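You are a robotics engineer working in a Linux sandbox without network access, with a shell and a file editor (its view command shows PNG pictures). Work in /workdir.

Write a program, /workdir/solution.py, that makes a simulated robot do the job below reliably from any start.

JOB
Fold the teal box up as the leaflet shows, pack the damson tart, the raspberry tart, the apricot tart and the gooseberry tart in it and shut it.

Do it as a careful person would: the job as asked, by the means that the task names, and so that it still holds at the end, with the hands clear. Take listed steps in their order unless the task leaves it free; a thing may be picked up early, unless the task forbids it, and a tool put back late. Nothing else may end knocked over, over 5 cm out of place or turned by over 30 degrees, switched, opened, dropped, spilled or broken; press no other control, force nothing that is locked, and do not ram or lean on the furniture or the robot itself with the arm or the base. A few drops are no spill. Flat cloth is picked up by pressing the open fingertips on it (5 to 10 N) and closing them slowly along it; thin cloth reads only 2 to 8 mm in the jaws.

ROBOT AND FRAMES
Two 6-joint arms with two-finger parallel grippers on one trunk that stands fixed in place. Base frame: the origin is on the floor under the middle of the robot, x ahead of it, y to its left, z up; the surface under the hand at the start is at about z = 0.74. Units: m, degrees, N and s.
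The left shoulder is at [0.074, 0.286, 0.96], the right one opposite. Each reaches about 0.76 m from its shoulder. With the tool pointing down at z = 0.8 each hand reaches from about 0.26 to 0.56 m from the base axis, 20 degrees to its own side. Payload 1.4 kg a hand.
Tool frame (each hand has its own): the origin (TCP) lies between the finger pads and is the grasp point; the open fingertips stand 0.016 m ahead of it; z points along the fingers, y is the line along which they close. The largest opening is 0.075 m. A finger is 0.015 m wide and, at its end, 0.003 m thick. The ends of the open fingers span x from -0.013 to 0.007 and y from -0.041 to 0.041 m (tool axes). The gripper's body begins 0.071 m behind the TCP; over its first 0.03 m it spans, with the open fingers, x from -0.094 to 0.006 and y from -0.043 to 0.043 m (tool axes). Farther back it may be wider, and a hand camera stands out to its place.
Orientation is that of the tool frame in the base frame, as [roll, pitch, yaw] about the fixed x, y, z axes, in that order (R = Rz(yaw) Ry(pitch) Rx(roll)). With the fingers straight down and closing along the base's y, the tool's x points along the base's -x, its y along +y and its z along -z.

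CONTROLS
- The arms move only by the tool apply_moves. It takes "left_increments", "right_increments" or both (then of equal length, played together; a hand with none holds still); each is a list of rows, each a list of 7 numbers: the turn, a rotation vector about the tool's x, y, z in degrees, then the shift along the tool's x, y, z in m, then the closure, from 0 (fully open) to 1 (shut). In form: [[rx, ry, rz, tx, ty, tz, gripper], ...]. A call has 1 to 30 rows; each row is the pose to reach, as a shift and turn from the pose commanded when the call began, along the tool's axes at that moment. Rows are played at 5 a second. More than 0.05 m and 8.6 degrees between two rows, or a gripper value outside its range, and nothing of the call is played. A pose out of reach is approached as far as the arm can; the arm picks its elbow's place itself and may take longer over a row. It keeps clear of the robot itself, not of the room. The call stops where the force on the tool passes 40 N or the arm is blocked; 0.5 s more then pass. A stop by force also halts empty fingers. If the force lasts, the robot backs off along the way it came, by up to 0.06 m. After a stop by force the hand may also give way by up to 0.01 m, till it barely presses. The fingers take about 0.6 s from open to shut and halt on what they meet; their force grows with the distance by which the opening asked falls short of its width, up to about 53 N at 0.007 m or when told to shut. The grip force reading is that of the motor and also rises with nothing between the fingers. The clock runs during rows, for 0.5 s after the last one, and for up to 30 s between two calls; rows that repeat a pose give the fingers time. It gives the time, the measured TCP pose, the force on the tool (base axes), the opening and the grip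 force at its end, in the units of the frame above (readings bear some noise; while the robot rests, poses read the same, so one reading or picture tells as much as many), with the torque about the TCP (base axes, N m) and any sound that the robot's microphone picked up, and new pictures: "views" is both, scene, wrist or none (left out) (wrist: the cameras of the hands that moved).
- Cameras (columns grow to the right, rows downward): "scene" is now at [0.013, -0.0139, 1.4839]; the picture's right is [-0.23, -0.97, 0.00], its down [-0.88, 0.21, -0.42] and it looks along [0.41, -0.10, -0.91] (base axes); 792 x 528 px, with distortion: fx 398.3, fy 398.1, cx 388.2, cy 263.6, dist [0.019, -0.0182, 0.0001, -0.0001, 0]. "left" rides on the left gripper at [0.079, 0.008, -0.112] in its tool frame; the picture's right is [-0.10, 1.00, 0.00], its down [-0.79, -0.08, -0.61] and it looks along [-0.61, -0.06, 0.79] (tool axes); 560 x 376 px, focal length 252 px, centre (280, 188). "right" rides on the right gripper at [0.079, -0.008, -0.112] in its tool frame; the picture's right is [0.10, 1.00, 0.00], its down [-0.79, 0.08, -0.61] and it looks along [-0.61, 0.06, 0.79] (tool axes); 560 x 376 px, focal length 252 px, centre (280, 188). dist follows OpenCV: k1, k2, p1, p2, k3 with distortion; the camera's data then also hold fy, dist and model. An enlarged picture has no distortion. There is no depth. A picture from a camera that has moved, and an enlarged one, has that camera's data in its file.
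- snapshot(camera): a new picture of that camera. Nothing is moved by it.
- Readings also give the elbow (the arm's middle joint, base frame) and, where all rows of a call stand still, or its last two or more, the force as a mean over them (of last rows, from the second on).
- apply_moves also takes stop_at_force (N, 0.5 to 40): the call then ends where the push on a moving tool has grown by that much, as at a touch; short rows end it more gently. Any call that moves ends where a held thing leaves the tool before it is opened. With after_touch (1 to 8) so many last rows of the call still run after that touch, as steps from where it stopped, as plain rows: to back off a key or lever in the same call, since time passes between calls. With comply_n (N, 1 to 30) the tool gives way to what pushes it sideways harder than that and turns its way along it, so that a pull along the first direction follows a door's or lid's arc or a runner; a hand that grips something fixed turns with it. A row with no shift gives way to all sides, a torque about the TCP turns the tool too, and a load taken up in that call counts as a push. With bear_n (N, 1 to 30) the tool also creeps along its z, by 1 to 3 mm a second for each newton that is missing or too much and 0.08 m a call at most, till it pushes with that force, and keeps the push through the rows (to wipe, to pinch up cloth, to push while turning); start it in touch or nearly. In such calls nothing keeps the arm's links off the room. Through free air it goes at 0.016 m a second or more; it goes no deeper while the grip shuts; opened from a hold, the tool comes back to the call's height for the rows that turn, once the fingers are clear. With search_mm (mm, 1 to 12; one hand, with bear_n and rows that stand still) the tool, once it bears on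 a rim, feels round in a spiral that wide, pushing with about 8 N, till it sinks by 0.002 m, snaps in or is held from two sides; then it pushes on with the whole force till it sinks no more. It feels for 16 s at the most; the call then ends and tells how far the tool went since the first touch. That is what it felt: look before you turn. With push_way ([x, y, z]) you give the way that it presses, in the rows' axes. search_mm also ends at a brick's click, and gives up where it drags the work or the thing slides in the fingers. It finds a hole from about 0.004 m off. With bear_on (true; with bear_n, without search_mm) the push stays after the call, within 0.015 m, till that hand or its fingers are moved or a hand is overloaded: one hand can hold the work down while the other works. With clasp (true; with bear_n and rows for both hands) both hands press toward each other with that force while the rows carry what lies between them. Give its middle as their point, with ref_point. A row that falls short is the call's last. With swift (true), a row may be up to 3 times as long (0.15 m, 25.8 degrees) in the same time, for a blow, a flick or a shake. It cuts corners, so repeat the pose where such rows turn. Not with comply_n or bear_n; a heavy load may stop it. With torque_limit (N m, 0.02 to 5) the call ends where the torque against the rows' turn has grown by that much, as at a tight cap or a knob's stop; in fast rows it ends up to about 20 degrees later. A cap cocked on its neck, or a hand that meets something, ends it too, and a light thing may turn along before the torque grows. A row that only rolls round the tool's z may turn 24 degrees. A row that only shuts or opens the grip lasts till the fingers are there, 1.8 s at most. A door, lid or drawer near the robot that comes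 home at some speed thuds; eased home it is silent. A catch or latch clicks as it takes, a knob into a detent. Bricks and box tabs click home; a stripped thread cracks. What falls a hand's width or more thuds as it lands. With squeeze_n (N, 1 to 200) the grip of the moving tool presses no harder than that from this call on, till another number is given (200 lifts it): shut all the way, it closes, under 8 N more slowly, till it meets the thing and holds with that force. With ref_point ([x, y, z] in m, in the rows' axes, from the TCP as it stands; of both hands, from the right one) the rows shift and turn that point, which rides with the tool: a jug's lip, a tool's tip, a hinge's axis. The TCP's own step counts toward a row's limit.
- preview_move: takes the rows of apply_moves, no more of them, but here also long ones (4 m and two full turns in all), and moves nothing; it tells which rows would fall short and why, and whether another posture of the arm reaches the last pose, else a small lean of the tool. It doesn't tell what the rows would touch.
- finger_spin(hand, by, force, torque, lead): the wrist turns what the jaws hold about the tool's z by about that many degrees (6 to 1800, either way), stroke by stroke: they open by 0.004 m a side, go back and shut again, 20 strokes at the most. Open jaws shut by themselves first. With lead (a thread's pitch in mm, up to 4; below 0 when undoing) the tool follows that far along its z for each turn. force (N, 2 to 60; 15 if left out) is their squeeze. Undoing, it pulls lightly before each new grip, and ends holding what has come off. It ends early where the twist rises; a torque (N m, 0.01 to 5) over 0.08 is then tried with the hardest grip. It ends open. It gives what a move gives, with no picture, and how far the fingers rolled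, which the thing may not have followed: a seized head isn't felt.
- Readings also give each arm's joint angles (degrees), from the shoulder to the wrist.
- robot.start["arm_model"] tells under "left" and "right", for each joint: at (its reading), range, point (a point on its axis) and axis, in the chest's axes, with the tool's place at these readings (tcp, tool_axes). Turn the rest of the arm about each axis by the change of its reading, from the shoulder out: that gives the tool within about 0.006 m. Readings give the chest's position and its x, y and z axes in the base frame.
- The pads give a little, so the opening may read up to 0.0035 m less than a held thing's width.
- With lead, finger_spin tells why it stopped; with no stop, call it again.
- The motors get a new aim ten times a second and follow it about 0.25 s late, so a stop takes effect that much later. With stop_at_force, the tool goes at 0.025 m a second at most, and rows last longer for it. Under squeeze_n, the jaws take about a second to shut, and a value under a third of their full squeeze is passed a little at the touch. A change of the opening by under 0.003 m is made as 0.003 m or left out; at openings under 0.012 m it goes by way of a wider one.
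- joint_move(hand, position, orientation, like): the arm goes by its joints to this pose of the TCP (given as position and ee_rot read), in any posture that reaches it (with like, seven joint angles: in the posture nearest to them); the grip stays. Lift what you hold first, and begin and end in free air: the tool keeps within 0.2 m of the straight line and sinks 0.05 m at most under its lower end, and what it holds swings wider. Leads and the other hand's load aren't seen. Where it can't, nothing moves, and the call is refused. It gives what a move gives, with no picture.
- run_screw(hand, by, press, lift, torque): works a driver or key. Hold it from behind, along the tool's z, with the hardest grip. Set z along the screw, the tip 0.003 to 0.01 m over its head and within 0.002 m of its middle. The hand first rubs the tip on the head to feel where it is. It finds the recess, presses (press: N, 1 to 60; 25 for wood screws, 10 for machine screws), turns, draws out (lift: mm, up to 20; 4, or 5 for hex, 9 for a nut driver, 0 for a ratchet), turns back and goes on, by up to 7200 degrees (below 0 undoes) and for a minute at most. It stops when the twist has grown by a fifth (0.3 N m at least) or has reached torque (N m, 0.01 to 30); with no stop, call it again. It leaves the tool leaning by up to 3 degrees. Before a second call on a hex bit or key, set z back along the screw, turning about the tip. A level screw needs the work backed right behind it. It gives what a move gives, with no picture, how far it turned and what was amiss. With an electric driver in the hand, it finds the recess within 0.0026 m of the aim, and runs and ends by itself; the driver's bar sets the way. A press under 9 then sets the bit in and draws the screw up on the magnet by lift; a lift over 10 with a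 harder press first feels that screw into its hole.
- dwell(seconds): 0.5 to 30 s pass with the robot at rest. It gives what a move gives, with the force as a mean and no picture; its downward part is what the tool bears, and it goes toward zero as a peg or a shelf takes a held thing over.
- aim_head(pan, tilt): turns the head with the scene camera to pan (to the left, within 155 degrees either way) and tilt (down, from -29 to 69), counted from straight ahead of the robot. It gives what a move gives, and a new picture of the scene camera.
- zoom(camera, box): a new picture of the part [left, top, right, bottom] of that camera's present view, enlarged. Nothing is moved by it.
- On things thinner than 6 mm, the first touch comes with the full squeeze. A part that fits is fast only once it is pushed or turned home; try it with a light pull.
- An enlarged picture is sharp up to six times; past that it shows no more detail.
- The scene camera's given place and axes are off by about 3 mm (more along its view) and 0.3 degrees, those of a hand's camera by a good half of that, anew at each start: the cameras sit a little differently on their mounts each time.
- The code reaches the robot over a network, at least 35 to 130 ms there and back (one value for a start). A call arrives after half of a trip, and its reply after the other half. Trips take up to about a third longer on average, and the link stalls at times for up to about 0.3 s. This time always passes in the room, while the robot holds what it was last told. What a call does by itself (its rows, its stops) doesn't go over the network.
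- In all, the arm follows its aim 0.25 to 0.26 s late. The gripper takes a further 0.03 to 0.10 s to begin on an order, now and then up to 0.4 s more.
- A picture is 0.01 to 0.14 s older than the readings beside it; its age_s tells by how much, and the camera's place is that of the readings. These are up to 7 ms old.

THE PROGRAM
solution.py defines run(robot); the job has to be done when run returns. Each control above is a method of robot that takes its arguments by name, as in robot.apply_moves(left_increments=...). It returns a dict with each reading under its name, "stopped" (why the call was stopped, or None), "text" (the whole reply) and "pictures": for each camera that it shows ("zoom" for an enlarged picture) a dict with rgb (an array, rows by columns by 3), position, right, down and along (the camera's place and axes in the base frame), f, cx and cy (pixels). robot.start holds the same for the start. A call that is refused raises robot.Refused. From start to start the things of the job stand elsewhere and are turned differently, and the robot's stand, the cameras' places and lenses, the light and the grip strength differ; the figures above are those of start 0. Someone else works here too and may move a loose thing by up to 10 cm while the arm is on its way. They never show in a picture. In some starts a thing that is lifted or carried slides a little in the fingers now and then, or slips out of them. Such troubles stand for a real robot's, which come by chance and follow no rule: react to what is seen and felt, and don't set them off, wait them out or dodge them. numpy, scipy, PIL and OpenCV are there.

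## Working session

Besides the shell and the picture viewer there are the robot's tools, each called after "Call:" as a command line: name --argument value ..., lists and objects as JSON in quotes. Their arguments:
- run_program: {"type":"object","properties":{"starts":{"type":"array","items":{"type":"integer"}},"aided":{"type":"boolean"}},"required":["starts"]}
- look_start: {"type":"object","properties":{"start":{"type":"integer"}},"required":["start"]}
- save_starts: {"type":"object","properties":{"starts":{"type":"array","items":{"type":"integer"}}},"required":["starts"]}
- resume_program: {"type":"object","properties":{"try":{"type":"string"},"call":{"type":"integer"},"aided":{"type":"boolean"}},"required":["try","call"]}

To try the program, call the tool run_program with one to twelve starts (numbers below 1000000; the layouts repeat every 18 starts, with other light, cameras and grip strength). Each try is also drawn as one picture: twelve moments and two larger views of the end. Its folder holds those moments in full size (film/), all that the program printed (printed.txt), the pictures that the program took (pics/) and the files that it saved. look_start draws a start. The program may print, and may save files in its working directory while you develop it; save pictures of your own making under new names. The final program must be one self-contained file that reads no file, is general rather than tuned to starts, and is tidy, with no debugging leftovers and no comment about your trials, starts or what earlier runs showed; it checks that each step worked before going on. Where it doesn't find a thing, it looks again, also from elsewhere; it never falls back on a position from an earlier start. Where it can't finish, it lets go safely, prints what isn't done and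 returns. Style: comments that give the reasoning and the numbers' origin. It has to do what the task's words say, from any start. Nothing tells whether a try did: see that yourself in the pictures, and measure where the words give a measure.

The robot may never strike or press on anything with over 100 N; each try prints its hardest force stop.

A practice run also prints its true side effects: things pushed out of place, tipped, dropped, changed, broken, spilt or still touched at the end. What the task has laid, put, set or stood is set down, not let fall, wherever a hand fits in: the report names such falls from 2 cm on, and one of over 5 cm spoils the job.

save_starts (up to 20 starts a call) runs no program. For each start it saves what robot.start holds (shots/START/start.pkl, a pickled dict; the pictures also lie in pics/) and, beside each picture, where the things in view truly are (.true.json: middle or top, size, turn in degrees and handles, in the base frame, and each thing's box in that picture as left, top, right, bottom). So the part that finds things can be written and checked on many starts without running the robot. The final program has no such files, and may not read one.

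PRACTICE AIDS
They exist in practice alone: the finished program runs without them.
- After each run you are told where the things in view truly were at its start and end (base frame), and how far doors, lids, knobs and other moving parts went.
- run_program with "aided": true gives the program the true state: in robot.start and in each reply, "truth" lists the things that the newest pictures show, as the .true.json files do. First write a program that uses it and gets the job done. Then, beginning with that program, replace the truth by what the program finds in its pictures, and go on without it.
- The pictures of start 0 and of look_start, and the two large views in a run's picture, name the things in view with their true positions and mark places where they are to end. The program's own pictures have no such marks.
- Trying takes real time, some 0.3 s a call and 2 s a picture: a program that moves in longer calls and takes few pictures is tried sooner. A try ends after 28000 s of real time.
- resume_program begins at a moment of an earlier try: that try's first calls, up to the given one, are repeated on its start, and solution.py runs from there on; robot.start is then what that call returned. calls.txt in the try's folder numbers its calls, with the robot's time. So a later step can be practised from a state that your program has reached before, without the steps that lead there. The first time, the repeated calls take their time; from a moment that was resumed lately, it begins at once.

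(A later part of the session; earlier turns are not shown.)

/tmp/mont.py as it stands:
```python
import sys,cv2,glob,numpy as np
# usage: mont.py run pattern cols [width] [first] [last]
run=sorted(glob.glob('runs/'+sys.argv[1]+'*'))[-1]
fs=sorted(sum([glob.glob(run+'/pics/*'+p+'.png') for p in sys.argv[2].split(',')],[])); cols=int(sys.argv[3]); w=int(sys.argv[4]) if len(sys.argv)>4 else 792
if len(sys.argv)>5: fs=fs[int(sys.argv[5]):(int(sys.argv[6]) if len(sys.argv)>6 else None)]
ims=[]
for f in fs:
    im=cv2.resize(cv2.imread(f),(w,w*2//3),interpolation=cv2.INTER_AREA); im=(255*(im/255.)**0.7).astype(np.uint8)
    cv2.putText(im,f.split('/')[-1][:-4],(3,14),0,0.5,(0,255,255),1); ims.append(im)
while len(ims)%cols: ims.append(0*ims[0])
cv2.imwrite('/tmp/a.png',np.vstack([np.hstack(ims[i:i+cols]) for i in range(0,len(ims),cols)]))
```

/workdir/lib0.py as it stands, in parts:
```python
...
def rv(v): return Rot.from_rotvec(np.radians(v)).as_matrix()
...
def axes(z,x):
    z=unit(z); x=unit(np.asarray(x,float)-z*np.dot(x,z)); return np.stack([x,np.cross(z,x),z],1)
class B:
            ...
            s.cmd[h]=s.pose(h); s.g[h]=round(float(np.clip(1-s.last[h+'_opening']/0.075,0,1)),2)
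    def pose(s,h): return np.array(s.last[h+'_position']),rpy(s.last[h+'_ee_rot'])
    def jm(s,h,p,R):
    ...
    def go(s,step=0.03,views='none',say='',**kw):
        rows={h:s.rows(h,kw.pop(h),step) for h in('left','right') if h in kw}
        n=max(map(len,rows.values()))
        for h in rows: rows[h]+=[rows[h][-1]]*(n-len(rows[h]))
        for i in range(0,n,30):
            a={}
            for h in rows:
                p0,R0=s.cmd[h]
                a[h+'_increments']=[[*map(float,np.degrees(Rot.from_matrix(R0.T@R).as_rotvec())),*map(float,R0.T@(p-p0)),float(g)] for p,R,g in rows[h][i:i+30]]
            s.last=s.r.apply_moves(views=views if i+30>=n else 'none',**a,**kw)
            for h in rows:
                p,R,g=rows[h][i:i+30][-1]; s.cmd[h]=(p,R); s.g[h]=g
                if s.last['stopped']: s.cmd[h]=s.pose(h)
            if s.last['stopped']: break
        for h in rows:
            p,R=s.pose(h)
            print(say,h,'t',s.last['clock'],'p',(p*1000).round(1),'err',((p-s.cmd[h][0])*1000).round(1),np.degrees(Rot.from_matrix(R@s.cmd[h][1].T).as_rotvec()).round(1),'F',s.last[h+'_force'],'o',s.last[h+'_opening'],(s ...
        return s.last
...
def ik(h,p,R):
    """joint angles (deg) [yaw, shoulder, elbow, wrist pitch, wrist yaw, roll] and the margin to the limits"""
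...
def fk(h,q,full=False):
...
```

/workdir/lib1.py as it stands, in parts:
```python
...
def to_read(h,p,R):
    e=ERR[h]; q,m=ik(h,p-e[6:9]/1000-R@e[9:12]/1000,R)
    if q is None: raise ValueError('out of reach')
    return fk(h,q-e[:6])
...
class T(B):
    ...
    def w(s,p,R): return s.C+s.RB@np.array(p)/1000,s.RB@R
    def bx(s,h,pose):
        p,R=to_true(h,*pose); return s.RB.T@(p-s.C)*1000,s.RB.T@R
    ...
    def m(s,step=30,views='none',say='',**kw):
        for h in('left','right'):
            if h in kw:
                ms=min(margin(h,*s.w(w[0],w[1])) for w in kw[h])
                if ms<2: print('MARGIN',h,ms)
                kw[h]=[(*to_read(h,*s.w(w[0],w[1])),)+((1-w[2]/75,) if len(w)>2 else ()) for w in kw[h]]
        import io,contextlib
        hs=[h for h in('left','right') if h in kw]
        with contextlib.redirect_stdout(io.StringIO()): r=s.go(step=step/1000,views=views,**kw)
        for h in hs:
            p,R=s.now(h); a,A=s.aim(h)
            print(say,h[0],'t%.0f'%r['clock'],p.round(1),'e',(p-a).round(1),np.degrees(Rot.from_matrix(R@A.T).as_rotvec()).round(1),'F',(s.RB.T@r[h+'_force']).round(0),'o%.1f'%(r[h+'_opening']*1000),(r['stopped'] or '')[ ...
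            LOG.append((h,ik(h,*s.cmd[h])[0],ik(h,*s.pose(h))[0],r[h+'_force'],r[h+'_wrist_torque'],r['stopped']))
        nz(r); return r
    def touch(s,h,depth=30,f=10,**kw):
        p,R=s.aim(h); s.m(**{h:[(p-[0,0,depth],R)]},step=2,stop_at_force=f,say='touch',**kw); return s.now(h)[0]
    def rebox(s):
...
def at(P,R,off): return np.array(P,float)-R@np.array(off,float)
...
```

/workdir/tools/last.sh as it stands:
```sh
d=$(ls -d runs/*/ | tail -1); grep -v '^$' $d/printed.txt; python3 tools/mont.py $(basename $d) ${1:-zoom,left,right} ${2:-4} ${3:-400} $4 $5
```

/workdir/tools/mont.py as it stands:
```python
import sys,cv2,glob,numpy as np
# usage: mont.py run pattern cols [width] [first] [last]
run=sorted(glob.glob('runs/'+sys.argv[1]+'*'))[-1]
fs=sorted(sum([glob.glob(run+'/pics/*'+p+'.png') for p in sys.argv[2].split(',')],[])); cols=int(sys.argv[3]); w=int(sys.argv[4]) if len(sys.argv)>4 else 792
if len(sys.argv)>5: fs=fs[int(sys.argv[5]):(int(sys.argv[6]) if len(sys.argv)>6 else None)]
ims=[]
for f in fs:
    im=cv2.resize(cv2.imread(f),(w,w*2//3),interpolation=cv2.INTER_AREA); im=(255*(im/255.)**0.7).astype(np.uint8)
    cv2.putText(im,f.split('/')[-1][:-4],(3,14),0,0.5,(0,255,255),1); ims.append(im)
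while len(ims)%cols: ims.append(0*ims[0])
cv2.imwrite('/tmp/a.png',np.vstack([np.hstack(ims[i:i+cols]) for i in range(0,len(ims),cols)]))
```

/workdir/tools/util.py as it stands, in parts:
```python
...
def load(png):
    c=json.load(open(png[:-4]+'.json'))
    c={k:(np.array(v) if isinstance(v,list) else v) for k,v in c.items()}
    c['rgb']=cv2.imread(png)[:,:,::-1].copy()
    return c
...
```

View /tmp/b.png

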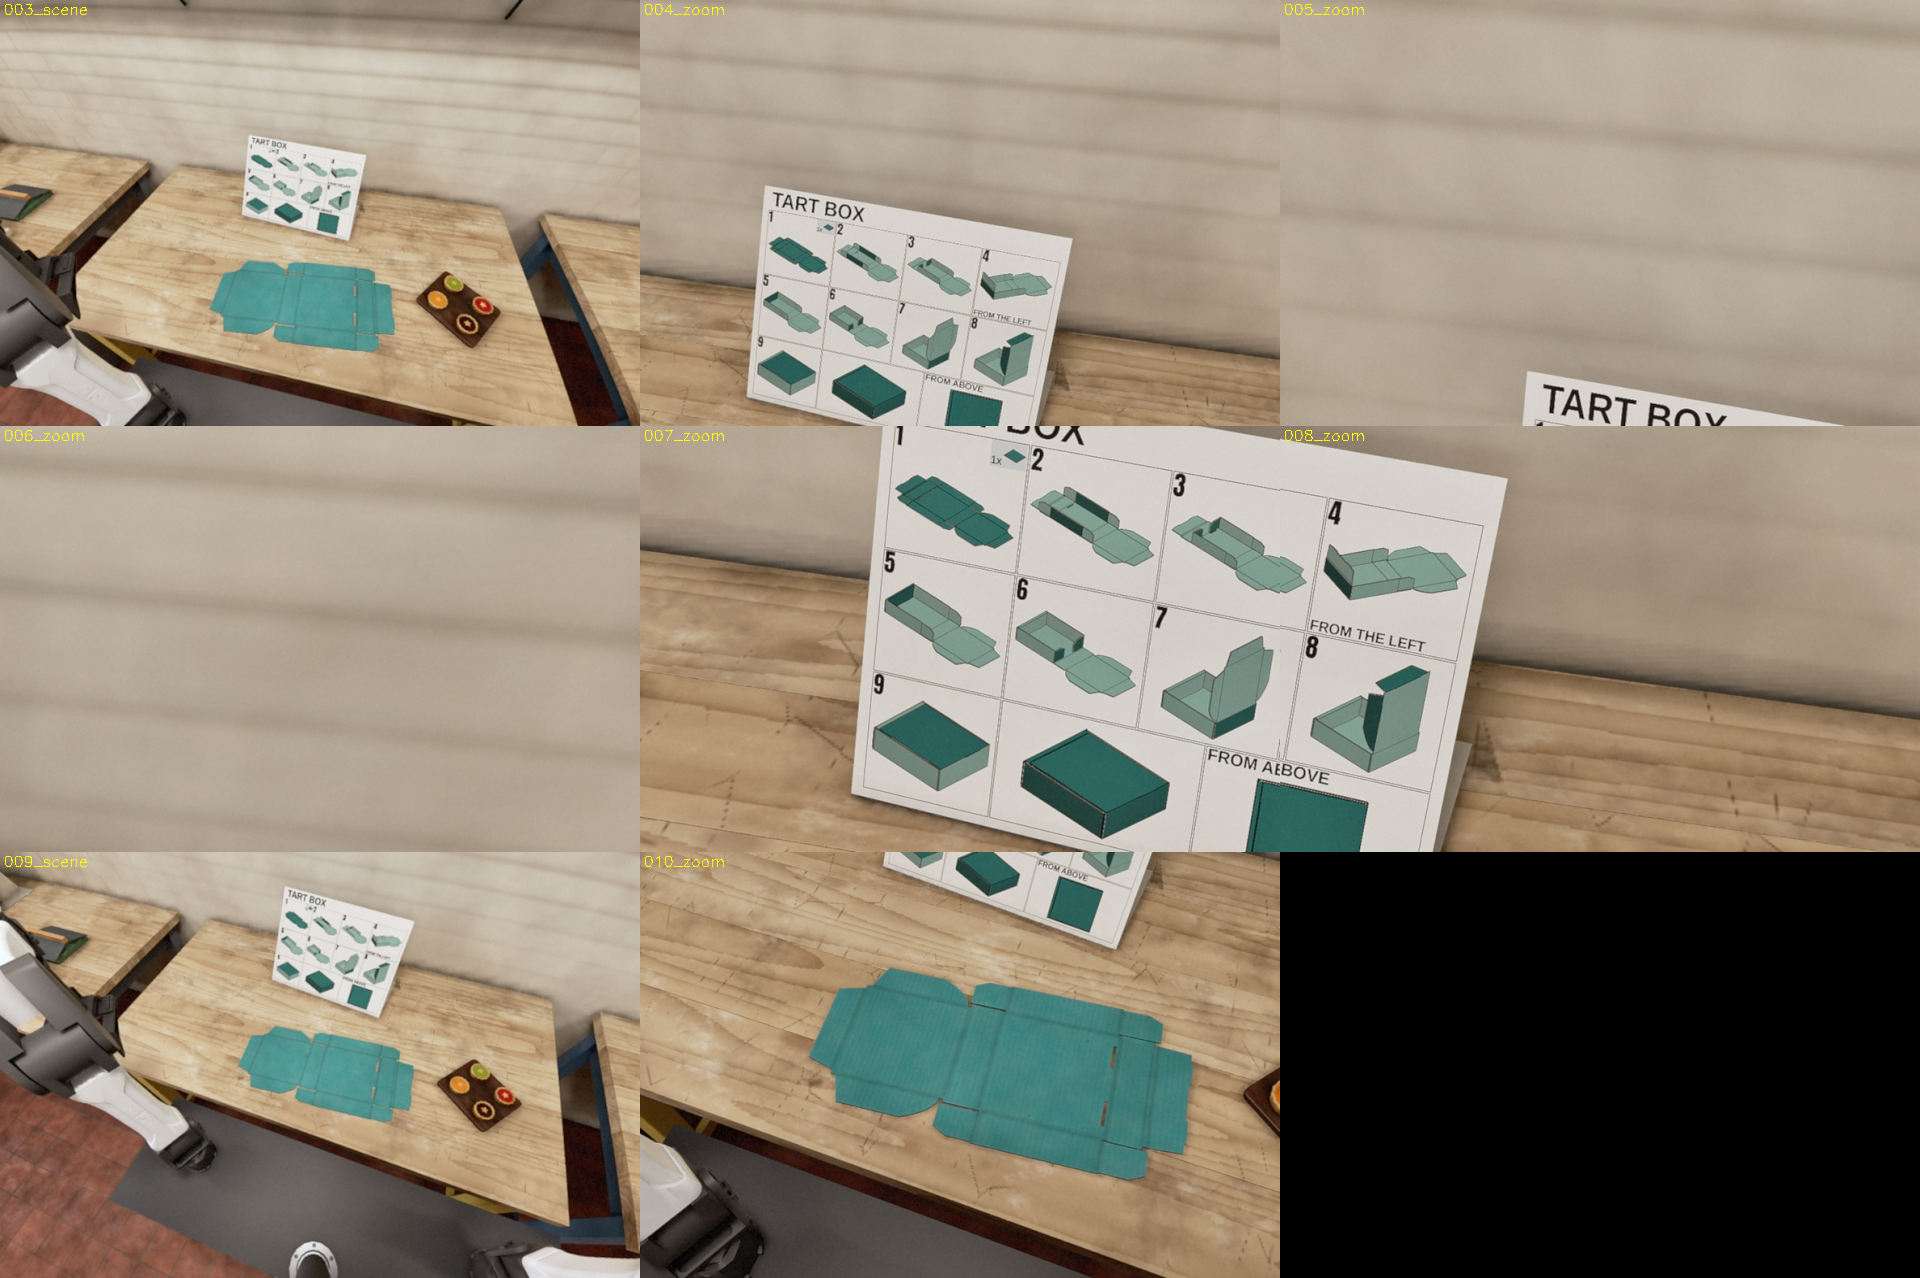

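View /tmp/a.png

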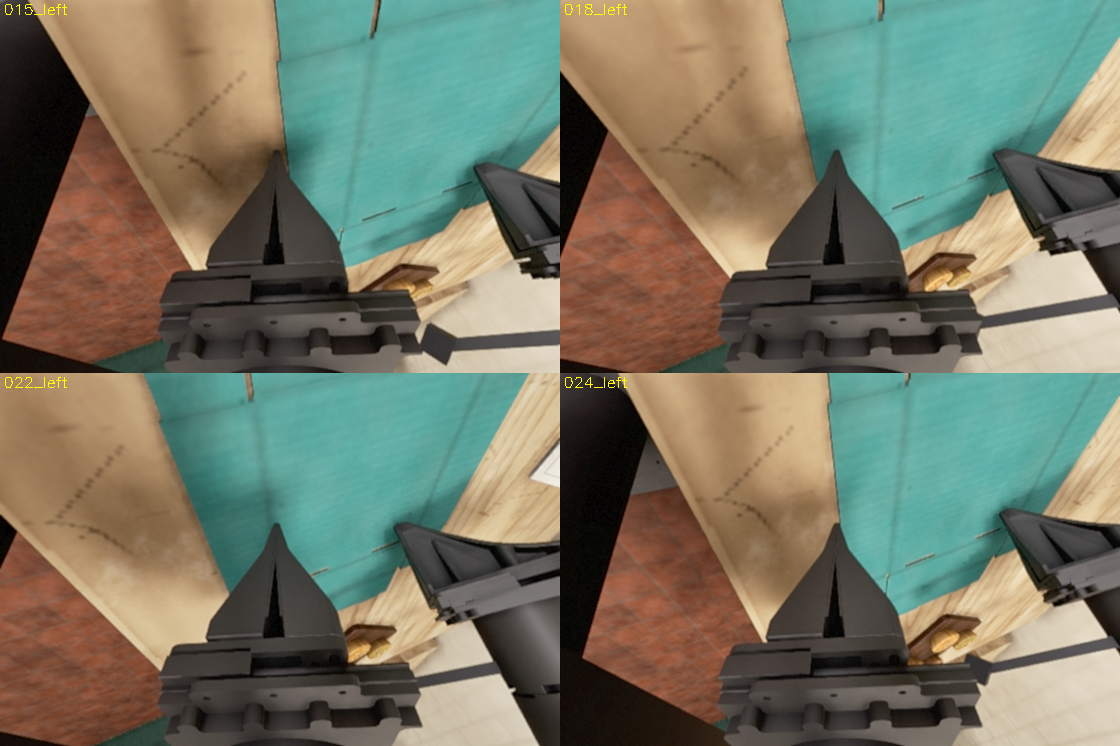

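```bash
cd /workdir && cat runs/014_start2/printed.txt | grep -v '^$' | head -40; sed -n '/^def run/,$p' runs/014_start2/solution.py; ls runs/014_start2
```

```text
 l t7 [-156.4   29.3   29.3] e [1.  0.3 2.5] [0.2 0.1 0.1] F [ 0. -2.  0.] o0.0     ([0.435, 0.058, 0.741], 6.0, 0)
touch l t9 [-157.1   29.8   19.1] e [0. 0. 0.] [0. 0. 0.] F [ 0. -1.  3.] o0.0 in row 7 (left hand): the force on the tool changed     ([0.435, 0.058, 0.741], 6.0, 0)
dz [0.2 0.8 2.2]
[0, 0, -2] l t10 [-157.2   29.9   18.6] e [-0.1  0.1  1.5] [0.1 0.  0.1] F [-2.  2.  8.] o0.0     ([0.435, 0.058, 0.741], 6.0, 0)
[0, 0, -4] l t11 [-157.6   29.8   18. ] e [-0.5 -0.   2.9] [ 0.3  0.2 -0. ] F [-3.  4. 14.] o0.0     ([0.435, 0.058, 0.741], 6.0, 0)
[5, 0, -4] l t12 [-156.2   30.5   17.9] e [-4.1  0.7  2.8] [0.1 1.1 0.1] F [-1.  1. 12.] o0.0     ([0.435, 0.058, 0.741], 6.0, 0)
[10, 0, -4] l t13 [-155.1   30.9   17.7] e [-8.   1.1  2.6] [0.2 2.3 0.2] F [-6.  3. 12.] o0.0     ([0.435, 0.058, 0.741], 6.0, 0)
[0, 0, -4] l t14 [-157.8   29.4   18. ] e [-0.7 -0.4  2.9] [-0.1  0.7 -0.1] F [ 3. -0. 12.] o0.0     ([0.435, 0.058, 0.741], 6.0, 0)
[-5, 0, -4] l t14 [-159.2   29.    17.9] e [ 3.  -0.8  2.8] [ 0.1 -0.2 -0.1] F [ 2.  1. 16.] o0.0     ([0.435, 0.058, 0.741], 6.0, 0)
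[-10, 0, -4] l t15 [-160.1   28.7   18.2] e [ 7.  -1.1  3.1] [-0.  -1.7 -0.1] F [ 3.  1. 15.] o0.0     ([0.435, 0.058, 0.741], 6.0, 0)
[0, 0, -4] l t16 [-157.2   30.1   18.1] e [-0.1  0.3  3. ] [ 0.1 -0.   0.2] F [-3.  4. 14.] o0.0     ([0.435, 0.058, 0.741], 6.0, 0)
[0, 5, -4] l t17 [-157.2   30.8   17.9] e [-0.1 -4.1  2.8] [-0.6  0.1  0.1] F [ 1. -1. 14.] o0.0     ([0.435, 0.058, 0.741], 6.0, 0)
[0, 10, -4] l t18 [-156.8   31.9   17.9] e [ 0.3 -7.9  2.8] [-1.9  0.3  0.2] F [-1. -3. 12.] o0.0     ([0.435, 0.058, 0.741], 6.0, 0)
[0, 0, -4] l t19 [-158.5   29.4   18. ] e [-1.4 -0.4  2.9] [0.  0.3 0. ] F [-2.  4. 16.] o0.0     ([0.435, 0.058, 0.741], 6.0, 0)
[0, -10, -4] l t20 [-158.7   27.6   17.9] e [-1.6  7.8  2.8] [ 2.2  0.2 -0.1] F [-1.  5. 17.] o0.0     ([0.435, 0.058, 0.741], 6.0, 0)
[0, -20, -4] l t20 [-159.    26.3   17.6] e [-1.9 16.5  2.5] [ 4.4 -0.1 -0.3] F [-2.  8. 18.] o0.0     ([0.435, 0.058, 0.741], 6.0, 0)
[0, -30, -4] l t21 [-159.2   24.6   17.8] e [-2.1 24.8  2.7] [ 6.6 -0.4 -0.6] F [-0. 10. 15.] o0.0     ([0.435, 0.058, 0.741], 6.0, 0)
[0, -30, 10] l t22 [-158.2    3.9   28.6] e [-1.   4.  -0.5] [ 1.1 -0.2 -0.3] F [ 1. -0. -1.] o0.0     ([0.435, 0.058, 0.741], 6.0, 0)
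 l t23 [-157.7   29.8   94.5] e [-0.4  0.7 -2.3] [-0.1 -0.2  0.2] F [ 3. -3. -2.] o0.0     ([0.435, 0.058, 0.741], 6.0, 0)
 r t29 [  2.1 -27.8  30.8] e [1.1 1.2 0.8] [-0.   0.   0.1] F [-4. -2.  0.] o0.0     ([0.435, 0.058, 0.741], 6.0, 0)
touch r t31 [  2.  -28.6  21.4] e [0. 0. 0.] [0. 0. 0.] F [-4. -2.  1.] o0.0 in row 8 (right hand): the force on the tool changed    ([0.435, 0.058, 0.742], 6.0, 0)
dz [1.  0.4 1.4]
[0, 0, -2] r t32 [  2.  -29.2  20.5] e [-0.  -0.6  1.1] [-0.  0.  0.] F [1. 0. 2.] o0.0     ([0.435, 0.058, 0.741], 6.0, 0)
[0, 0, -4] r t33 [  1.3 -28.3  20. ] e [-0.8  0.3  2.6] [-0.  0.  0.] F [4. 3. 6.] o0.0     ([0.435, 0.058, 0.741], 6.0, 0)
[5, 0, -4] r t34 [  2.7 -29.7  19.9] e [-4.4 -1.1  2.5] [-0.2  0.7 -0.1] F [-6. -2.  5.] o0.0     ([0.435, 0.058, 0.741], 6.0, 0)
[10, 0, -4] r t34 [  4.3 -29.9  19.9] e [-7.8 -1.3  2.5] [-0.1  1.5 -0.2] F [-10.  -3.   3.] o0.0     ([0.436, 0.059, 0.741], 6.0, 0)
[0, 0, -4] r t35 [  2.4 -27.6  20.6] e [0.4 1.1 3.2] [ 0.6 -0.2  0.1] F [6. 4. 4.] o0.0     ([0.436, 0.059, 0.741], 6.0, 0)
[-5, 0, -4] r t36 [  1.6 -27.1  20.8] e [4.6 1.5 3.3] [ 0.8 -1.2  0.1] F [10.  4.  1.] o0.0     ([0.436, 0.059, 0.741], 6.0, 0)
[-10, 0, -4] r t37 [ -0.8 -27.6  20.6] e [7.2 1.  3.1] [ 0.9 -1.9  0.2] F [6. 3. 1.] o0.0     ([0.435, 0.058, 0.741], 6.0, 0)
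[0, 0, -4] r t38 [  1.3 -29.3  19.9] e [-0.8 -0.7  2.5] [-0.1 -0.3  0. ] F [-10.  -6.   4.] o0.0     ([0.435, 0.058, 0.741], 6.0, 0)
[0, 5, -4] r t39 [ -0.1 -26.7  20. ] e [-2.2 -3.1  2.6] [-0.5  0.2  0.1] F [-6. -5.  5.] o0.0     ([0.435, 0.058, 0.741], 6.0, 0)
[0, 10, -4] r t39 [ -0.4 -24.4  20. ] e [-2.4 -5.8  2.6] [-1.4  0.1  0.1] F [-4. -5.  4.] o0.0     ([0.435, 0.059, 0.741], 6.0, 0)
[0, 0, -4] r t40 [  1.9 -27.8  20.5] e [-0.1  0.9  3.1] [ 0.1 -0.3 -0.1] F [8. 6. 2.] o0.0     ([0.435, 0.06, 0.741], 6.0, 0)
[0, -10, -4] r t41 [  2.9 -30.   20. ] e [0.8 8.6 2.6] [ 1.8 -0.3 -0. ] F [4. 6. 4.] o0.0     ([0.435, 0.059, 0.741], 6.0, 0)
[0, -20, -4] r t42 [  4.4 -38.4  20. ] e [ 2.4 10.2  2.6] [ 2.2 -0.5  0. ] F [4. 5. 3.] o0.0     ([0.437, 0.053, 0.741], 6.0, 0)
[0, -30, -4] r t43 [  5.2 -49.3  19.9] e [3.2 9.3 2.4] [ 2.5 -0.6  0.1] F [4. 5. 2.] o0.0     ([0.438, 0.046, 0.742], 6.0, 0)
[0, -30, 10] r t44 [  1.1 -57.   30.1] e [-0.9  1.6 -1.3] [ 0.6  0.3 -0.2] F [ 8.  5. -4.] o0.0     ([0.438, 0.045, 0.742], 6.0, 0)
 r t45 [ -0.7 -30.9  97.3] e [-1.7 -1.9 -2.8] [-0.1  0.1  0.2] F [-2. -2. -2.] o0.0     ([0.438, 0.045, 0.742], 6.0, 0)
def run(robot):
    b=T(robot,[.435,.0583,.74],5.62)
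    for h,P,R in (('left',[-160,30,0],axes([0.1,-0.2,-1],[-1,1,0])),('right',[0,-30,3],axes([0.2,0.2,-1],[-1,-1,0]))):
        p=at(P,R,[6,0,16]); home=b.cmd[h]
        b.j(h,p+80*Z,R); b.m(**{h:[(p+10*Z,R,0)]*3})
        q=b.touch(h); print('dz',q-p)
        for d in ([0,0,-2],[0,0,-4],[5,0,-4],[10,0,-4],[0,0,-4],[-5,0,-4],[-10,0,-4],[0,0,-4],[0,5,-4],[0,10,-4],[0,0,-4],[0,-10,-4],[0,-20,-4],[0,-30,-4],[0,-30,10]):
            b.m(**{h:[(q+d,R)]},say=str(d))
        b.m(**{h:[(p+80*Z,R)]}); b.jm(h,*home)
    pickle.dump(LOG,open('log.pkl','wb'))
    print('\n'*1500)
calls.txt
film
film.png
log.pkl
printed.txt
solution.py
```

```bash
cd /workdir && cat > /tmp/k.py <<'E'
import pickle,sys
exec(open('lib0.py').read())
np.set_printoptions(precision=2,suppress=True,linewidth=150)
L=pickle.load(open('runs/014_start2/log.pkl','rb'))
D=[];Tq=[]
for h,qc,qm,F,T,st in L:
    if st: continue
    p,R,P,A=fk(h,qm,True)
    tau=np.array([a@(np.cross(p-c,F)+T) for c,a in zip(P,A)])
    D.append(np.radians(qm-qc));Tq.append(tau)
D=np.array(D);Tq=np.array(Tq)
for j in range(6):
    A=np.c_[D[:,j],np.ones(len(D))]; k,*_=np.linalg.lstsq(A,Tq[:,j],rcond=None)
    print(j+1,k,np.std(Tq[:,j]-A@k),np.std(Tq[:,j]),np.degrees(np.std(D[:,j])))
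print(np.c_[np.degrees(D[:,1:4]),Tq[:,1:4]])
E
python3 /tmp/k.py
```

```text
1 [196.22  -0.11] 0.48642754238864233 0.6637124758148282 0.13185275458370754
2 [34.66 -1.9 ] 1.665925184381567 1.6738110479516615 0.2682730195562126
3 [56.26 -1.11] 1.798977324320708 1.8804972327135892 0.5577340311742645
4 [35.53 -0.25] 1.1141862233103939 1.466999264115037 1.5388972445436704
5 [13.66 -0.03] 0.14776442550516852 0.29485543641148004 1.0698769983841536
6 [12.4  -0.01] 0.07427218837626517 0.1232896313340845 0.4545443405028663
[[-0.22 -0.49  0.96 -0.36 -0.6  -0.29]
 [-0.21 -0.17  0.52 -1.62 -0.1   0.59]
 [-0.37 -0.42  1.13 -3.09 -0.22  1.07]
 [-0.47 -0.13  1.35 -3.16 -1.32  0.33]
 [-0.3  -0.26  2.14 -2.35  0.6   1.47]
 [-0.29 -0.49  1.17 -3.74 -2.85 -0.49]
 [-0.17 -0.72  0.87 -4.82 -3.11 -0.27]
 [-0.47 -0.36 -0.18 -4.63 -3.22 -0.48]
 [-0.57 -0.07  0.67 -3.05 -0.21  1.04]
 [-0.28 -0.45  0.29 -4.23 -3.02 -0.46]
 [-0.31 -0.29 -0.74 -3.61 -2.67 -0.5 ]
 [-0.48 -0.19  0.86 -3.64 -0.64  1.  ]
 [-0.46 -0.3   2.64 -3.83 -0.61  1.18]
 [-0.46 -0.21  4.19 -3.74  0.24  1.88]
 [-0.46 -0.18  5.81 -2.64  1.36  2.33]
 [-0.05  0.17  0.67  0.38 -0.01 -0.09]
 [-0.    0.63 -0.8   0.1  -1.01 -0.93]
 [ 0.39 -0.95  0.59  0.73  1.48  1.23]
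 [-0.18  0.09  0.12 -1.11 -0.85 -0.35]
 [-0.37  0.1   0.28 -3.84 -3.14 -1.29]
 [-0.64  0.61  0.71 -1.13  0.83  1.47]
 [-0.74  0.79  1.26  0.43  2.31  2.32]
 [-0.61  0.49 -0.37 -3.39 -3.49 -1.9 ]
 [-0.62  0.55 -1.33 -2.45 -3.67 -2.54]
 [-0.73  0.89 -2.14 -1.84 -2.49 -1.61]
 [-0.79  0.98 -0.43  0.08  2.55  2.62]
 [-0.72  0.77  0.42 -0.74  1.28  1.75]
 [-0.75  0.79  0.85 -0.58  1.19  1.65]
 [-0.55  0.38 -0.15 -3.06 -3.7  -2.3 ]
 [-0.09 -0.32 -0.82 -3.21 -3.18 -1.67]
 [-0.01 -0.42 -1.23 -2.77 -2.91 -1.6 ]
 [-0.21  0.03 -1.7  -2.13 -2.64 -1.62]
 [ 0.07  0.2  -0.35 -0.12 -2.33 -2.31]
 [-0.53  1.6  -0.93  1.    1.    0.5 ]]
```

```bash
cd /workdir && cat >> lib1.py <<'E'
KJ=np.array([190,300,300,26,14,13.])/1.2
def pre(b,h,p,R,off,F):
    """command (box mm) under which the tool stands at p,R while its point off pushes with F (box axes)"""
    pw,Rw=b.w(p,R); q,_=ik(h,*to_read(h,pw,Rw)); pr,Rr,P,A=fk(h,q,True)
    tip=pr+Rr@np.array(off)/1000; Fw=b.RB@np.array(F,float)
    tau=np.array([a@np.cross(tip-c,Fw) for c,a in zip(P,A)])
    return b.bx(h,fk(h,q+np.degrees(tau/KJ)))
E
cat > exp.py <<'E'
def arc(r,a,hx=-81.5): return np.array([hx-r*np.cos(np.radians(a)),0,1.5+r*np.sin(np.radians(a))])
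def run(robot):
    b=T(robot,[.435,.0583,.74],5.62)
    Rr=axes([0.15,0.2,-1],[-0.6,-1,0]); offr=[0,0,16]; pr=at([55,0,3],Rr,offr)
    R=rv([0,-8,0])@axes([0,-0.1,-1],[0,1,0]); 
    sg=np.sign(-R[0,1]); off=[5,37.5*sg,16]
    p=at([-135,0,0],R,off)
    b.j('left',p+80*Z,R); b.j('right',pr+80*Z,Rr)
    b.m(left=[(p+10*Z,R,75)]*3,right=[(pr+10*Z,Rr,0)])
    q=b.touch('right'); b.m(right=[pre(b,'right',q,Rr,offr,[0,0,-15])]*2)
    q=b.touch('left'); dz=q[2]-p[2]; print('dz',dz); d=dz*Z
    L=lambda P,F:pre(b,'left',at(P+d,R,off),R,off,F)
    b.m(left=[L([-128,0,0],[0,0,0])],views='wrist')
    for P,F in (([-129,0,0],[2,0,0]),([-129,0,0],[4,0,0]),([-129,0,0],[5,0,0]),([-129,0,3],[5,0,1]),([-129,0,6],[5,0,1]),(arc(48,12),[5,0,1]),(arc(48,20),[4,0,1]),(arc(48,30),[3,0,1]),(arc(48,45),[2,0,1])):
        b.m(left=[L(P,F)],say=str((np.round(P),F)),step=4,views='wrist' if P[2] in (6,) or P[2]>30 else 'none')
    b.m(left=[L([-140,0,35],[0,0,0])]*3,say='back',views='wrist')
    print('\n'*1500)
E
cat lib0.py lib1.py exp.py > solution.py
```

```text
(no output)
```

Call:
resume_program --try "003_start2" --call 2 --aided true

```text
start 2: the program crashed; ended at 6 s after 1 calls; force stops 0; side effects: none; picture: runs/016_start2/film.png
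truly, at the start (base frame, m): teal box middle [0.435, 0.058, 0.741], turned 6.0 degrees; damson tart middle [0.435, -0.321, 0.761], turned -39.0 degrees; teal box inside top [0.435, 0.06, 0.743], turned 6.0 degrees; raspberry tart middle [0.501, -0.374, 0.761], turned -16.0 degrees; apricot tart middle [0.492, -0.251, 0.761], turned 7.0 degrees; gooseberry tart middle [0.557, -0.304, 0.761], turned 30.0 degrees; teal box left side middle [0.33, 0.048, 0.741], turned to 0.0 degrees (shut 90.0, open 0.0); teal box left front ear middle [0.341, -0.064, 0.741], turned to -0.0 degrees (shut 90.0, open 0.0); teal box left back ear middle [0.319, 0.158, 0.741], turned to 0.0 degrees (shut 90.0, open 0.0); teal box front wall middle [0.446, -0.052, 0.741], turned to -0.0 degrees (shut 90.0, open 0.0); teal box back wall middle [0.424, 0.169, 0.741], turned to -0.0 degrees (shut 90.0, open 0.0); cooling board middle [0.496, -0.312, 0.746], turned -39.0 degrees; teal box wall top middle [0.448, -0.079, 0.741], turned to -0.0 degrees (shut 90.0, open 0.0); teal box inner wall middle [0.451, -0.106, 0.741], turned to 0.0 degrees (shut 90.0, open 0.0); teal box left lid wing middle [0.319, 0.268, 0.741], turned to 0.0 degrees (shut 90.0, open 0.0); teal box right side middle [0.54, 0.069, 0.741], turned to 0.0 degrees (shut 90.0, open 0.0)
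truly, at the end (base frame, m): teal box middle [0.435, 0.058, 0.741], turned 6.0 degrees; damson tart middle [0.435, -0.321, 0.761], turned -39.0 degrees; teal box inside top [0.435, 0.06, 0.743], turned 6.0 degrees; raspberry tart middle [0.501, -0.374, 0.761], turned -16.0 degrees; apricot tart middle [0.492, -0.251, 0.761], turned 7.0 degrees; gooseberry tart middle [0.557, -0.304, 0.761], turned 30.0 degrees; teal box left side middle [0.33, 0.048, 0.741], turned to 0.0 degrees (shut 90.0, open 0.0); teal box left front ear middle [0.341, -0.064, 0.741], turned to -0.0 degrees (shut 90.0, open 0.0); teal box left back ear middle [0.319, 0.158, 0.741], turned to 0.0 degrees (shut 90.0, open 0.0); teal box front wall middle [0.446, -0.052, 0.741], turned to -0.0 degrees (shut 90.0, open 0.0); teal box back wall middle [0.424, 0.169, 0.741], turned to -0.0 degrees (shut 90.0, open 0.0); teal box wall top middle [0.448, -0.079, 0.741], turned to -0.0 degrees (shut 90.0, open 0.0); teal box inner wall middle [0.451, -0.106, 0.741], turned to 0.0 degrees (shut 90.0, open 0.0); teal box right side middle [0.54, 0.069, 0.741], turned to 0.0 degrees (shut 90.0, open 0.0); teal box left lid wing middle [0.319, 0.268, 0.741], turned to 0.0 degrees (shut 90.0, open 0.0); teal box right front ear middle [0.551, -0.043, 0.741], turned to -0.0 degrees (shut 90.0, open 0.0)
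truly, parts that move: teal box left side turns from 90 (shut) to 0 (open) degrees: 0 at the start, 0 to 0 on the way, 0 at the end; teal box left front ear turns from 90 (shut) to 0 (open) degrees: -0 at the start, -0 to -0 on the way, -0 at the end; teal box left back ear turns from 90 (shut) to 0 (open) degrees: 0 at the start, 0 to 0 on the way, 0 at the end; teal box front wall turns from 90 (shut) to 0 (open) degrees: -0 at the start, -0 to -0 on the way, -0 at the end; teal box back wall turns from 90 (shut) to 0 (open) degrees: -0 at the start, -0 to -0 on the way, -0 at the end; teal box wall top turns from 90 (shut) to 0 (open) degrees: -0 at the start, -0 to -0 on the way, -0 at the end; teal box inner wall turns from 90 (shut) to 0 (open) degrees: 0 at the start, 0 to 0 on the way, 0 at the end; teal box left lid wing turns from 90 (shut) to 0 (open) degrees: 0 at the start, 0 to 0 on the way, 0 at the end
Traceback (most recent call last):
  File "solution.py", line 145, in run
    b.j('left',p+80*Z,R); b.j('right',pr+80*Z,Rr)
                          ~~~^^^^^^^^^^^^^^^^^^^^
  File "solution.py", line 105, in j
    def j(s,h,p,R): s.jm(h,*to_read(h,*s.w(p,R)))
                            ~~~~~~~^^^^^^^^^^^^^
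  File "solution.py", line 91, in to_read
    if q is None: raise ValueError('out of reach')
                  ^^^^^^^^^^^^^^^^^^^^^^^^^^^^^^^^
ValueError: out of reach
```

```bash
cd /workdir && sh tools/last.sh left,right 2 500
```

```text
Traceback (most recent call last):
  File "solution.py", line 145, in run
    b.j('left',p+80*Z,R); b.j('right',pr+80*Z,Rr)
                          ~~~^^^^^^^^^^^^^^^^^^^^
  File "solution.py", line 105, in j
    def j(s,h,p,R): s.jm(h,*to_read(h,*s.w(p,R)))
                            ~~~~~~~^^^^^^^^^^^^^
  File "solution.py", line 91, in to_read
    if q is None: raise ValueError('out of reach')
                  ^^^^^^^^^^^^^^^^^^^^^^^^^^^^^^^^
ValueError: out of reachTraceback (most recent call last):
  File "/workdir/tools/mont.py", line 11, in <module>
    cv2.imwrite('/tmp/a.png',np.vstack([np.hstack(ims[i:i+cols]) for i in range(0,len(ims),cols)]))
                             ~~~~~~~~~^^^^^^^^^^^^^^^^^^^^^^^^^^^^^^^^^^^^^^^^^^^^^^^^^^^^^^^^^^^^
    return _nx.concatenate(arrs, 0, dtype=dtype, casting=casting)
           ~~~~~~~~~~~~~~~^^^^^^^^^^^^^^^^^^^^^^^^^^^^^^^^^^^^^^^
ValueError: need at least one array to concatenate
```

```bash
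cd /workdir && cat > tools/dry.py <<'E'
import sys,io,contextlib,numpy as np
G={}; exec(open('solution.py').read(),G)
rpy,to_rpy,rv=G['rpy'],G['to_rpy'],G['rv']
class Fake:
    def __init__(s):
        s.p={'left':np.array([.15,.55,1.]),'right':np.array([.2,-.5,1.])}; s.R={'left':rpy([180,0,-140]),'right':rpy([180,0,140])}; s.o={'left':.075,'right':.075}; s.start=s.rep()
    def rep(s,st=None):
        d={'clock':0,'stopped':st,'text':'','truth':[],'pictures':{}}
        for h in s.p: d.update({h+'_position':s.p[h].tolist(),h+'_ee_rot':to_rpy(s.R[h]),h+'_opening':s.o[h],h+'_force':[0,0,0],h+'_wrist_torque':[0,0,0]})
        return d
    def joint_move(s,hand,position,orientation,**k):
        s.p[hand]=np.array(position); s.R[hand]=rpy(orientation); q,m=G['ik'](hand,s.p[hand],s.R[hand])
        if m<2: print('JM MARGIN',hand,m,file=sys.stderr)
        return s.rep()
    def apply_moves(s,**k):
        for h in s.p:
            if h+'_increments' in k:
                r=k[h+'_increments'][4 if 'stop_at_force' in k and len(k[h+'_increments'])>4 else -1]
                s.p[h]=s.p[h]+s.R[h]@r[3:6]; s.R[h]=s.R[h]@rv(r[:3]); s.o[h]=.075*(1-r[6])
        return s.rep('stopped by force' if 'stop_at_force' in k else None)
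    def __getattr__(s,n): return lambda **k:s.rep()
o=io.StringIO()
with contextlib.redirect_stdout(o): G['run'](Fake())
print('\n'.join(l for l in o.getvalue().split('\n') if 'MARGIN' in l or l.startswith('#')) or 'dry ok')
E
sed -i 's/Rr=axes(\[0.15,0.2,-1\],\[-0.6,-1,0\]); offr=\[0,0,16\]; pr=at(\[55,0,3\],Rr,offr)/Rr=axes([0.2,0.2,-1],[-1,-1,0]); offr=[0,0,16]; pr=at([40,-25,3],Rr,offr)/; s/p=at(\[-135,0,0\],R,off)/p=at([-135,-25,0],R,off)/; s/d=dz\*Z/d=dz*Z+[0,-25,0]/' exp.py && cat lib0.py lib1.py exp.py > solution.py && python3 tools/dry.py
```

```text
Traceback (most recent call last):
  File "/workdir/tools/dry.py", line 23, in <module>
    with contextlib.redirect_stdout(o): G['run'](Fake())
                                        ~~~~~~~~^^^^^^^^
  File "<string>", line 145, in run
  File "<string>", line 105, in j
  File "<string>", line 91, in to_read
ValueError: out of reach
```

```bash
cd /workdir && sed -i 's/pr=at(\[40,-25,3\]/pr=at([25,-40,3]/; s/-135,-25,0/-135,-40,0/; s/\[0,-25,0\]/[0,-40,0]/; s/pr+80\*Z/pr+60*Z/' exp.py && cat lib0.py lib1.py exp.py > solution.py && python3 tools/dry.py
```

```text
dry ok
```

Call:
resume_program --try "003_start2" --call 2 --aided true

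```text
start 2: the program crashed; ended at 6 s after 2 calls; force stops 0; side effects: none; picture: runs/017_start2/film.png
truly, at the start (base frame, m): teal box middle [0.435, 0.058, 0.741], turned 6.0 degrees; damson tart middle [0.435, -0.321, 0.761], turned -39.0 degrees; teal box inside top [0.435, 0.06, 0.743], turned 6.0 degrees; raspberry tart middle [0.501, -0.374, 0.761], turned -16.0 degrees; apricot tart middle [0.492, -0.251, 0.761], turned 7.0 degrees; gooseberry tart middle [0.557, -0.304, 0.761], turned 30.0 degrees; teal box left side middle [0.33, 0.048, 0.741], turned to 0.0 degrees (shut 90.0, open 0.0); teal box left front ear middle [0.341, -0.064, 0.741], turned to -0.0 degrees (shut 90.0, open 0.0); teal box left back ear middle [0.319, 0.158, 0.741], turned to 0.0 degrees (shut 90.0, open 0.0); teal box front wall middle [0.446, -0.052, 0.741], turned to -0.0 degrees (shut 90.0, open 0.0); teal box back wall middle [0.424, 0.169, 0.741], turned to -0.0 degrees (shut 90.0, open 0.0); cooling board middle [0.496, -0.312, 0.746], turned -39.0 degrees; teal box wall top middle [0.448, -0.079, 0.741], turned to -0.0 degrees (shut 90.0, open 0.0); teal box inner wall middle [0.451, -0.106, 0.741], turned to 0.0 degrees (shut 90.0, open 0.0); teal box left lid wing middle [0.319, 0.268, 0.741], turned to 0.0 degrees (shut 90.0, open 0.0); teal box right side middle [0.54, 0.069, 0.741], turned to 0.0 degrees (shut 90.0, open 0.0)
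truly, at the end (base frame, m): teal box middle [0.435, 0.058, 0.741], turned 6.0 degrees; damson tart middle [0.435, -0.321, 0.761], turned -39.0 degrees; teal box inside top [0.435, 0.06, 0.743], turned 6.0 degrees; raspberry tart middle [0.501, -0.374, 0.761], turned -16.0 degrees; apricot tart middle [0.492, -0.251, 0.761], turned 7.0 degrees; gooseberry tart middle [0.557, -0.304, 0.761], turned 30.0 degrees; teal box left side middle [0.33, 0.048, 0.741], turned to 0.0 degrees (shut 90.0, open 0.0); teal box left front ear middle [0.341, -0.064, 0.741], turned to -0.0 degrees (shut 90.0, open 0.0); teal box front wall middle [0.446, -0.052, 0.741], turned to -0.0 degrees (shut 90.0, open 0.0); teal box wall top middle [0.448, -0.079, 0.741], turned to -0.0 degrees (shut 90.0, open 0.0); teal box left back ear middle [0.319, 0.158, 0.741], turned to 0.0 degrees (shut 90.0, open 0.0); teal box inner wall middle [0.451, -0.106, 0.741], turned to 0.0 degrees (shut 90.0, open 0.0); teal box back wall middle [0.424, 0.169, 0.741], turned to -0.0 degrees (shut 90.0, open 0.0); teal box right side middle [0.54, 0.069, 0.741], turned to 0.0 degrees (shut 90.0, open 0.0); teal box right front ear middle [0.551, -0.043, 0.741], turned to -0.0 degrees (shut 90.0, open 0.0); teal box left lid wing middle [0.319, 0.268, 0.741], turned to 0.0 degrees (shut 90.0, open 0.0)
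truly, parts that move: teal box left side turns from 90 (shut) to 0 (open) degrees: 0 at the start, 0 to 0 on the way, 0 at the end; teal box left front ear turns from 90 (shut) to 0 (open) degrees: -0 at the start, -0 to -0 on the way, -0 at the end; teal box left back ear turns from 90 (shut) to 0 (open) degrees: 0 at the start, 0 to 0 on the way, 0 at the end; teal box front wall turns from 90 (shut) to 0 (open) degrees: -0 at the start, -0 to -0 on the way, -0 at the end; teal box back wall turns from 90 (shut) to 0 (open) degrees: -0 at the start, -0 to -0 on the way, -0 at the end; teal box wall top turns from 90 (shut) to 0 (open) degrees: -0 at the start, -0 to -0 on the way, -0 at the end; teal box inner wall turns from 90 (shut) to 0 (open) degrees: 0 at the start, 0 to 0 on the way, 0 at the end; teal box left lid wing turns from 90 (shut) to 0 (open) degrees: 0 at the start, 0 to 0 on the way, 0 at the end
Traceback (most recent call last):
  File "solution.py", line 145, in run
    b.j('left',p+80*Z,R); b.j('right',pr+60*Z,Rr)
                          ~~~^^^^^^^^^^^^^^^^^^^^
  File "solution.py", line 105, in j
    def j(s,h,p,R): s.jm(h,*to_read(h,*s.w(p,R)))
                    ~~~~^^^^^^^^^^^^^^^^^^^^^^^^^
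  File "solution.py", line 16, in jm
    s.last=s.r.joint_move(hand=h,position=list(map(float,p)),orientation=to_rpy(R)); s.cmd[h]=(np.array(p,float),R)
           ~~~~~~~~~~~~~~^^^^^^^^^^^^^^^^^^^^^^^^^^^^^^^^^^^^^^^^^^^^^^^^^^^^^^^^^^
Refused: it found no way there; nothing moved
```

```bash
cd /workdir && sh tools/last.sh left,right 2 500
```

```text
Traceback (most recent call last):
  File "solution.py", line 145, in run
    b.j('left',p+80*Z,R); b.j('right',pr+60*Z,Rr)
                          ~~~^^^^^^^^^^^^^^^^^^^^
  File "solution.py", line 105, in j
    def j(s,h,p,R): s.jm(h,*to_read(h,*s.w(p,R)))
                    ~~~~^^^^^^^^^^^^^^^^^^^^^^^^^
  File "solution.py", line 16, in jm
    s.last=s.r.joint_move(hand=h,position=list(map(float,p)),orientation=to_rpy(R)); s.cmd[h]=(np.array(p,float),R)
           ~~~~~~~~~~~~~~^^^^^^^^^^^^^^^^^^^^^^^^^^^^^^^^^^^^^^^^^^^^^^^^^^^^^^^^^^
Refused: it found no way there; nothing movedTraceback (most recent call last):
  File "/workdir/tools/mont.py", line 11, in <module>
    cv2.imwrite('/tmp/a.png',np.vstack([np.hstack(ims[i:i+cols]) for i in range(0,len(ims),cols)]))
                             ~~~~~~~~~^^^^^^^^^^^^^^^^^^^^^^^^^^^^^^^^^^^^^^^^^^^^^^^^^^^^^^^^^^^^
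    return _nx.concatenate(arrs, 0, dtype=dtype, casting=casting)
           ~~~~~~~~~~~~~~~^^^^^^^^^^^^^^^^^^^^^^^^^^^^^^^^^^^^^^^
ValueError: need at least one array to concatenate
```

```bash
cd /workdir && sed -i 's/Rr=axes(\[0.2,0.2,-1\],\[-1,-1,0\])/Rr=axes([0.03,0.22,-1],[-0.1,-1,0])/; s/pr=at(\[25,-40,3\]/pr=at([40,-55,3]/; s/-135,-40,0/-135,-50,0/; s/\[0,-40,0\]/[0,-50,0]/;' exp.py && cat lib0.py lib1.py exp.py > solution.py && python3 tools/dry.py
```

```text
dry ok
```

Call:
resume_program --try "003_start2" --call 2 --aided true

```text
start 2: the program crashed; ended at 6 s after 2 calls; force stops 0; side effects: none; picture: runs/018_start2/film.png
truly, at the start (base frame, m): teal box middle [0.435, 0.058, 0.741], turned 6.0 degrees; damson tart middle [0.435, -0.321, 0.761], turned -39.0 degrees; teal box inside top [0.435, 0.06, 0.743], turned 6.0 degrees; raspberry tart middle [0.501, -0.374, 0.761], turned -16.0 degrees; apricot tart middle [0.492, -0.251, 0.761], turned 7.0 degrees; gooseberry tart middle [0.557, -0.304, 0.761], turned 30.0 degrees; teal box left side middle [0.33, 0.048, 0.741], turned to 0.0 degrees (shut 90.0, open 0.0); teal box left front ear middle [0.341, -0.064, 0.741], turned to -0.0 degrees (shut 90.0, open 0.0); teal box left back ear middle [0.319, 0.158, 0.741], turned to 0.0 degrees (shut 90.0, open 0.0); teal box front wall middle [0.446, -0.052, 0.741], turned to -0.0 degrees (shut 90.0, open 0.0); teal box back wall middle [0.424, 0.169, 0.741], turned to -0.0 degrees (shut 90.0, open 0.0); cooling board middle [0.496, -0.312, 0.746], turned -39.0 degrees; teal box wall top middle [0.448, -0.079, 0.741], turned to -0.0 degrees (shut 90.0, open 0.0); teal box inner wall middle [0.451, -0.106, 0.741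], turned to 0.0 degrees (shut 90.0, open 0.0); teal box left lid wing middle [0.319, 0.268, 0.741], turned to 0.0 degrees (shut 90.0, open 0.0); teal box right side middle [0.54, 0.069, 0.741], turned to 0.0 degrees (shut 90.0, open 0.0)
truly, at the end (base frame, m): teal box middle [0.435, 0.058, 0.741], turned 6.0 degrees; damson tart middle [0.435, -0.321, 0.761], turned -39.0 degrees; teal box inside top [0.435, 0.06, 0.743], turned 6.0 degrees; raspberry tart middle [0.501, -0.374, 0.761], turned -16.0 degrees; apricot tart middle [0.492, -0.251, 0.761], turned 7.0 degrees; gooseberry tart middle [0.557, -0.304, 0.761], turned 30.0 degrees; teal box left side middle [0.33, 0.048, 0.741], turned to 0.0 degrees (shut 90.0, open 0.0); teal box left front ear middle [0.341, -0.064, 0.741], turned to -0.0 degrees (shut 90.0, open 0.0); teal box front wall middle [0.446, -0.052, 0.741], turned to -0.0 degrees (shut 90.0, open 0.0); teal box wall top middle [0.448, -0.079, 0.741], turned to -0.0 degrees (shut 90.0, open 0.0); teal box inner wall middle [0.451, -0.106, 0.741], turned to 0.0 degrees (shut 90.0, open 0.0); teal box left back ear middle [0.319, 0.158, 0.741], turned to 0.0 degrees (shut 90.0, open 0.0); teal box back wall middle [0.424, 0.169, 0.741], turned to -0.0 degrees (shut 90.0, open 0.0); teal box right side middle [0.54, 0.069, 0.741], turned to 0.0 degrees (shut 90.0, open 0.0); teal box right front ear middle [0.551, -0.043, 0.741], turned to -0.0 degrees (shut 90.0, open 0.0); teal box left lid wing middle [0.319, 0.268, 0.741], turned to 0.0 degrees (shut 90.0, open 0.0)
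truly, parts that move: teal box left side turns from 90 (shut) to 0 (open) degrees: 0 at the start, 0 to 0 on the way, 0 at the end; teal box left front ear turns from 90 (shut) to 0 (open) degrees: -0 at the start, -0 to -0 on the way, -0 at the end; teal box left back ear turns from 90 (shut) to 0 (open) degrees: 0 at the start, 0 to 0 on the way, 0 at the end; teal box front wall turns from 90 (shut) to 0 (open) degrees: -0 at the start, -0 to -0 on the way, -0 at the end; teal box back wall turns from 90 (shut) to 0 (open) degrees: -0 at the start, -0 to -0 on the way, -0 at the end; teal box wall top turns from 90 (shut) to 0 (open) degrees: -0 at the start, -0 to -0 on the way, -0 at the end; teal box inner wall turns from 90 (shut) to 0 (open) degrees: 0 at the start, 0 to 0 on the way, 0 at the end; teal box left lid wing turns from 90 (shut) to 0 (open) degrees: 0 at the start, 0 to 0 on the way, 0 at the end
Traceback (most recent call last):
  File "solution.py", line 145, in run
    b.j('left',p+80*Z,R); b.j('right',pr+60*Z,Rr)
                          ~~~^^^^^^^^^^^^^^^^^^^^
  File "solution.py", line 105, in j
    def j(s,h,p,R): s.jm(h,*to_read(h,*s.w(p,R)))
                    ~~~~^^^^^^^^^^^^^^^^^^^^^^^^^
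  File "solution.py", line 16, in jm
    s.last=s.r.joint_move(hand=h,position=list(map(float,p)),orientation=to_rpy(R)); s.cmd[h]=(np.array(p,float),R)
           ~~~~~~~~~~~~~~^^^^^^^^^^^^^^^^^^^^^^^^^^^^^^^^^^^^^^^^^^^^^^^^^^^^^^^^^^
Refused: it found no way there; nothing moved
```

```bash
cd /workdir && sh tools/last.sh left,right 2 500 2>&1 | tail -30
```

```text
Traceback (most recent call last):
  File "solution.py", line 145, in run
    b.j('left',p+80*Z,R); b.j('right',pr+60*Z,Rr)
                          ~~~^^^^^^^^^^^^^^^^^^^^
  File "solution.py", line 105, in j
    def j(s,h,p,R): s.jm(h,*to_read(h,*s.w(p,R)))
                    ~~~~^^^^^^^^^^^^^^^^^^^^^^^^^
  File "solution.py", line 16, in jm
    s.last=s.r.joint_move(hand=h,position=list(map(float,p)),orientation=to_rpy(R)); s.cmd[h]=(np.array(p,float),R)
           ~~~~~~~~~~~~~~^^^^^^^^^^^^^^^^^^^^^^^^^^^^^^^^^^^^^^^^^^^^^^^^^^^^^^^^^^
Refused: it found no way there; nothing moved
Traceback (most recent call last):
  File "/workdir/tools/mont.py", line 11, in <module>
    cv2.imwrite('/tmp/a.png',np.vstack([np.hstack(ims[i:i+cols]) for i in range(0,len(ims),cols)]))
                             ~~~~~~~~~^^^^^^^^^^^^^^^^^^^^^^^^^^^^^^^^^^^^^^^^^^^^^^^^^^^^^^^^^^^^
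ValueError: need at least one array to concatenate
```

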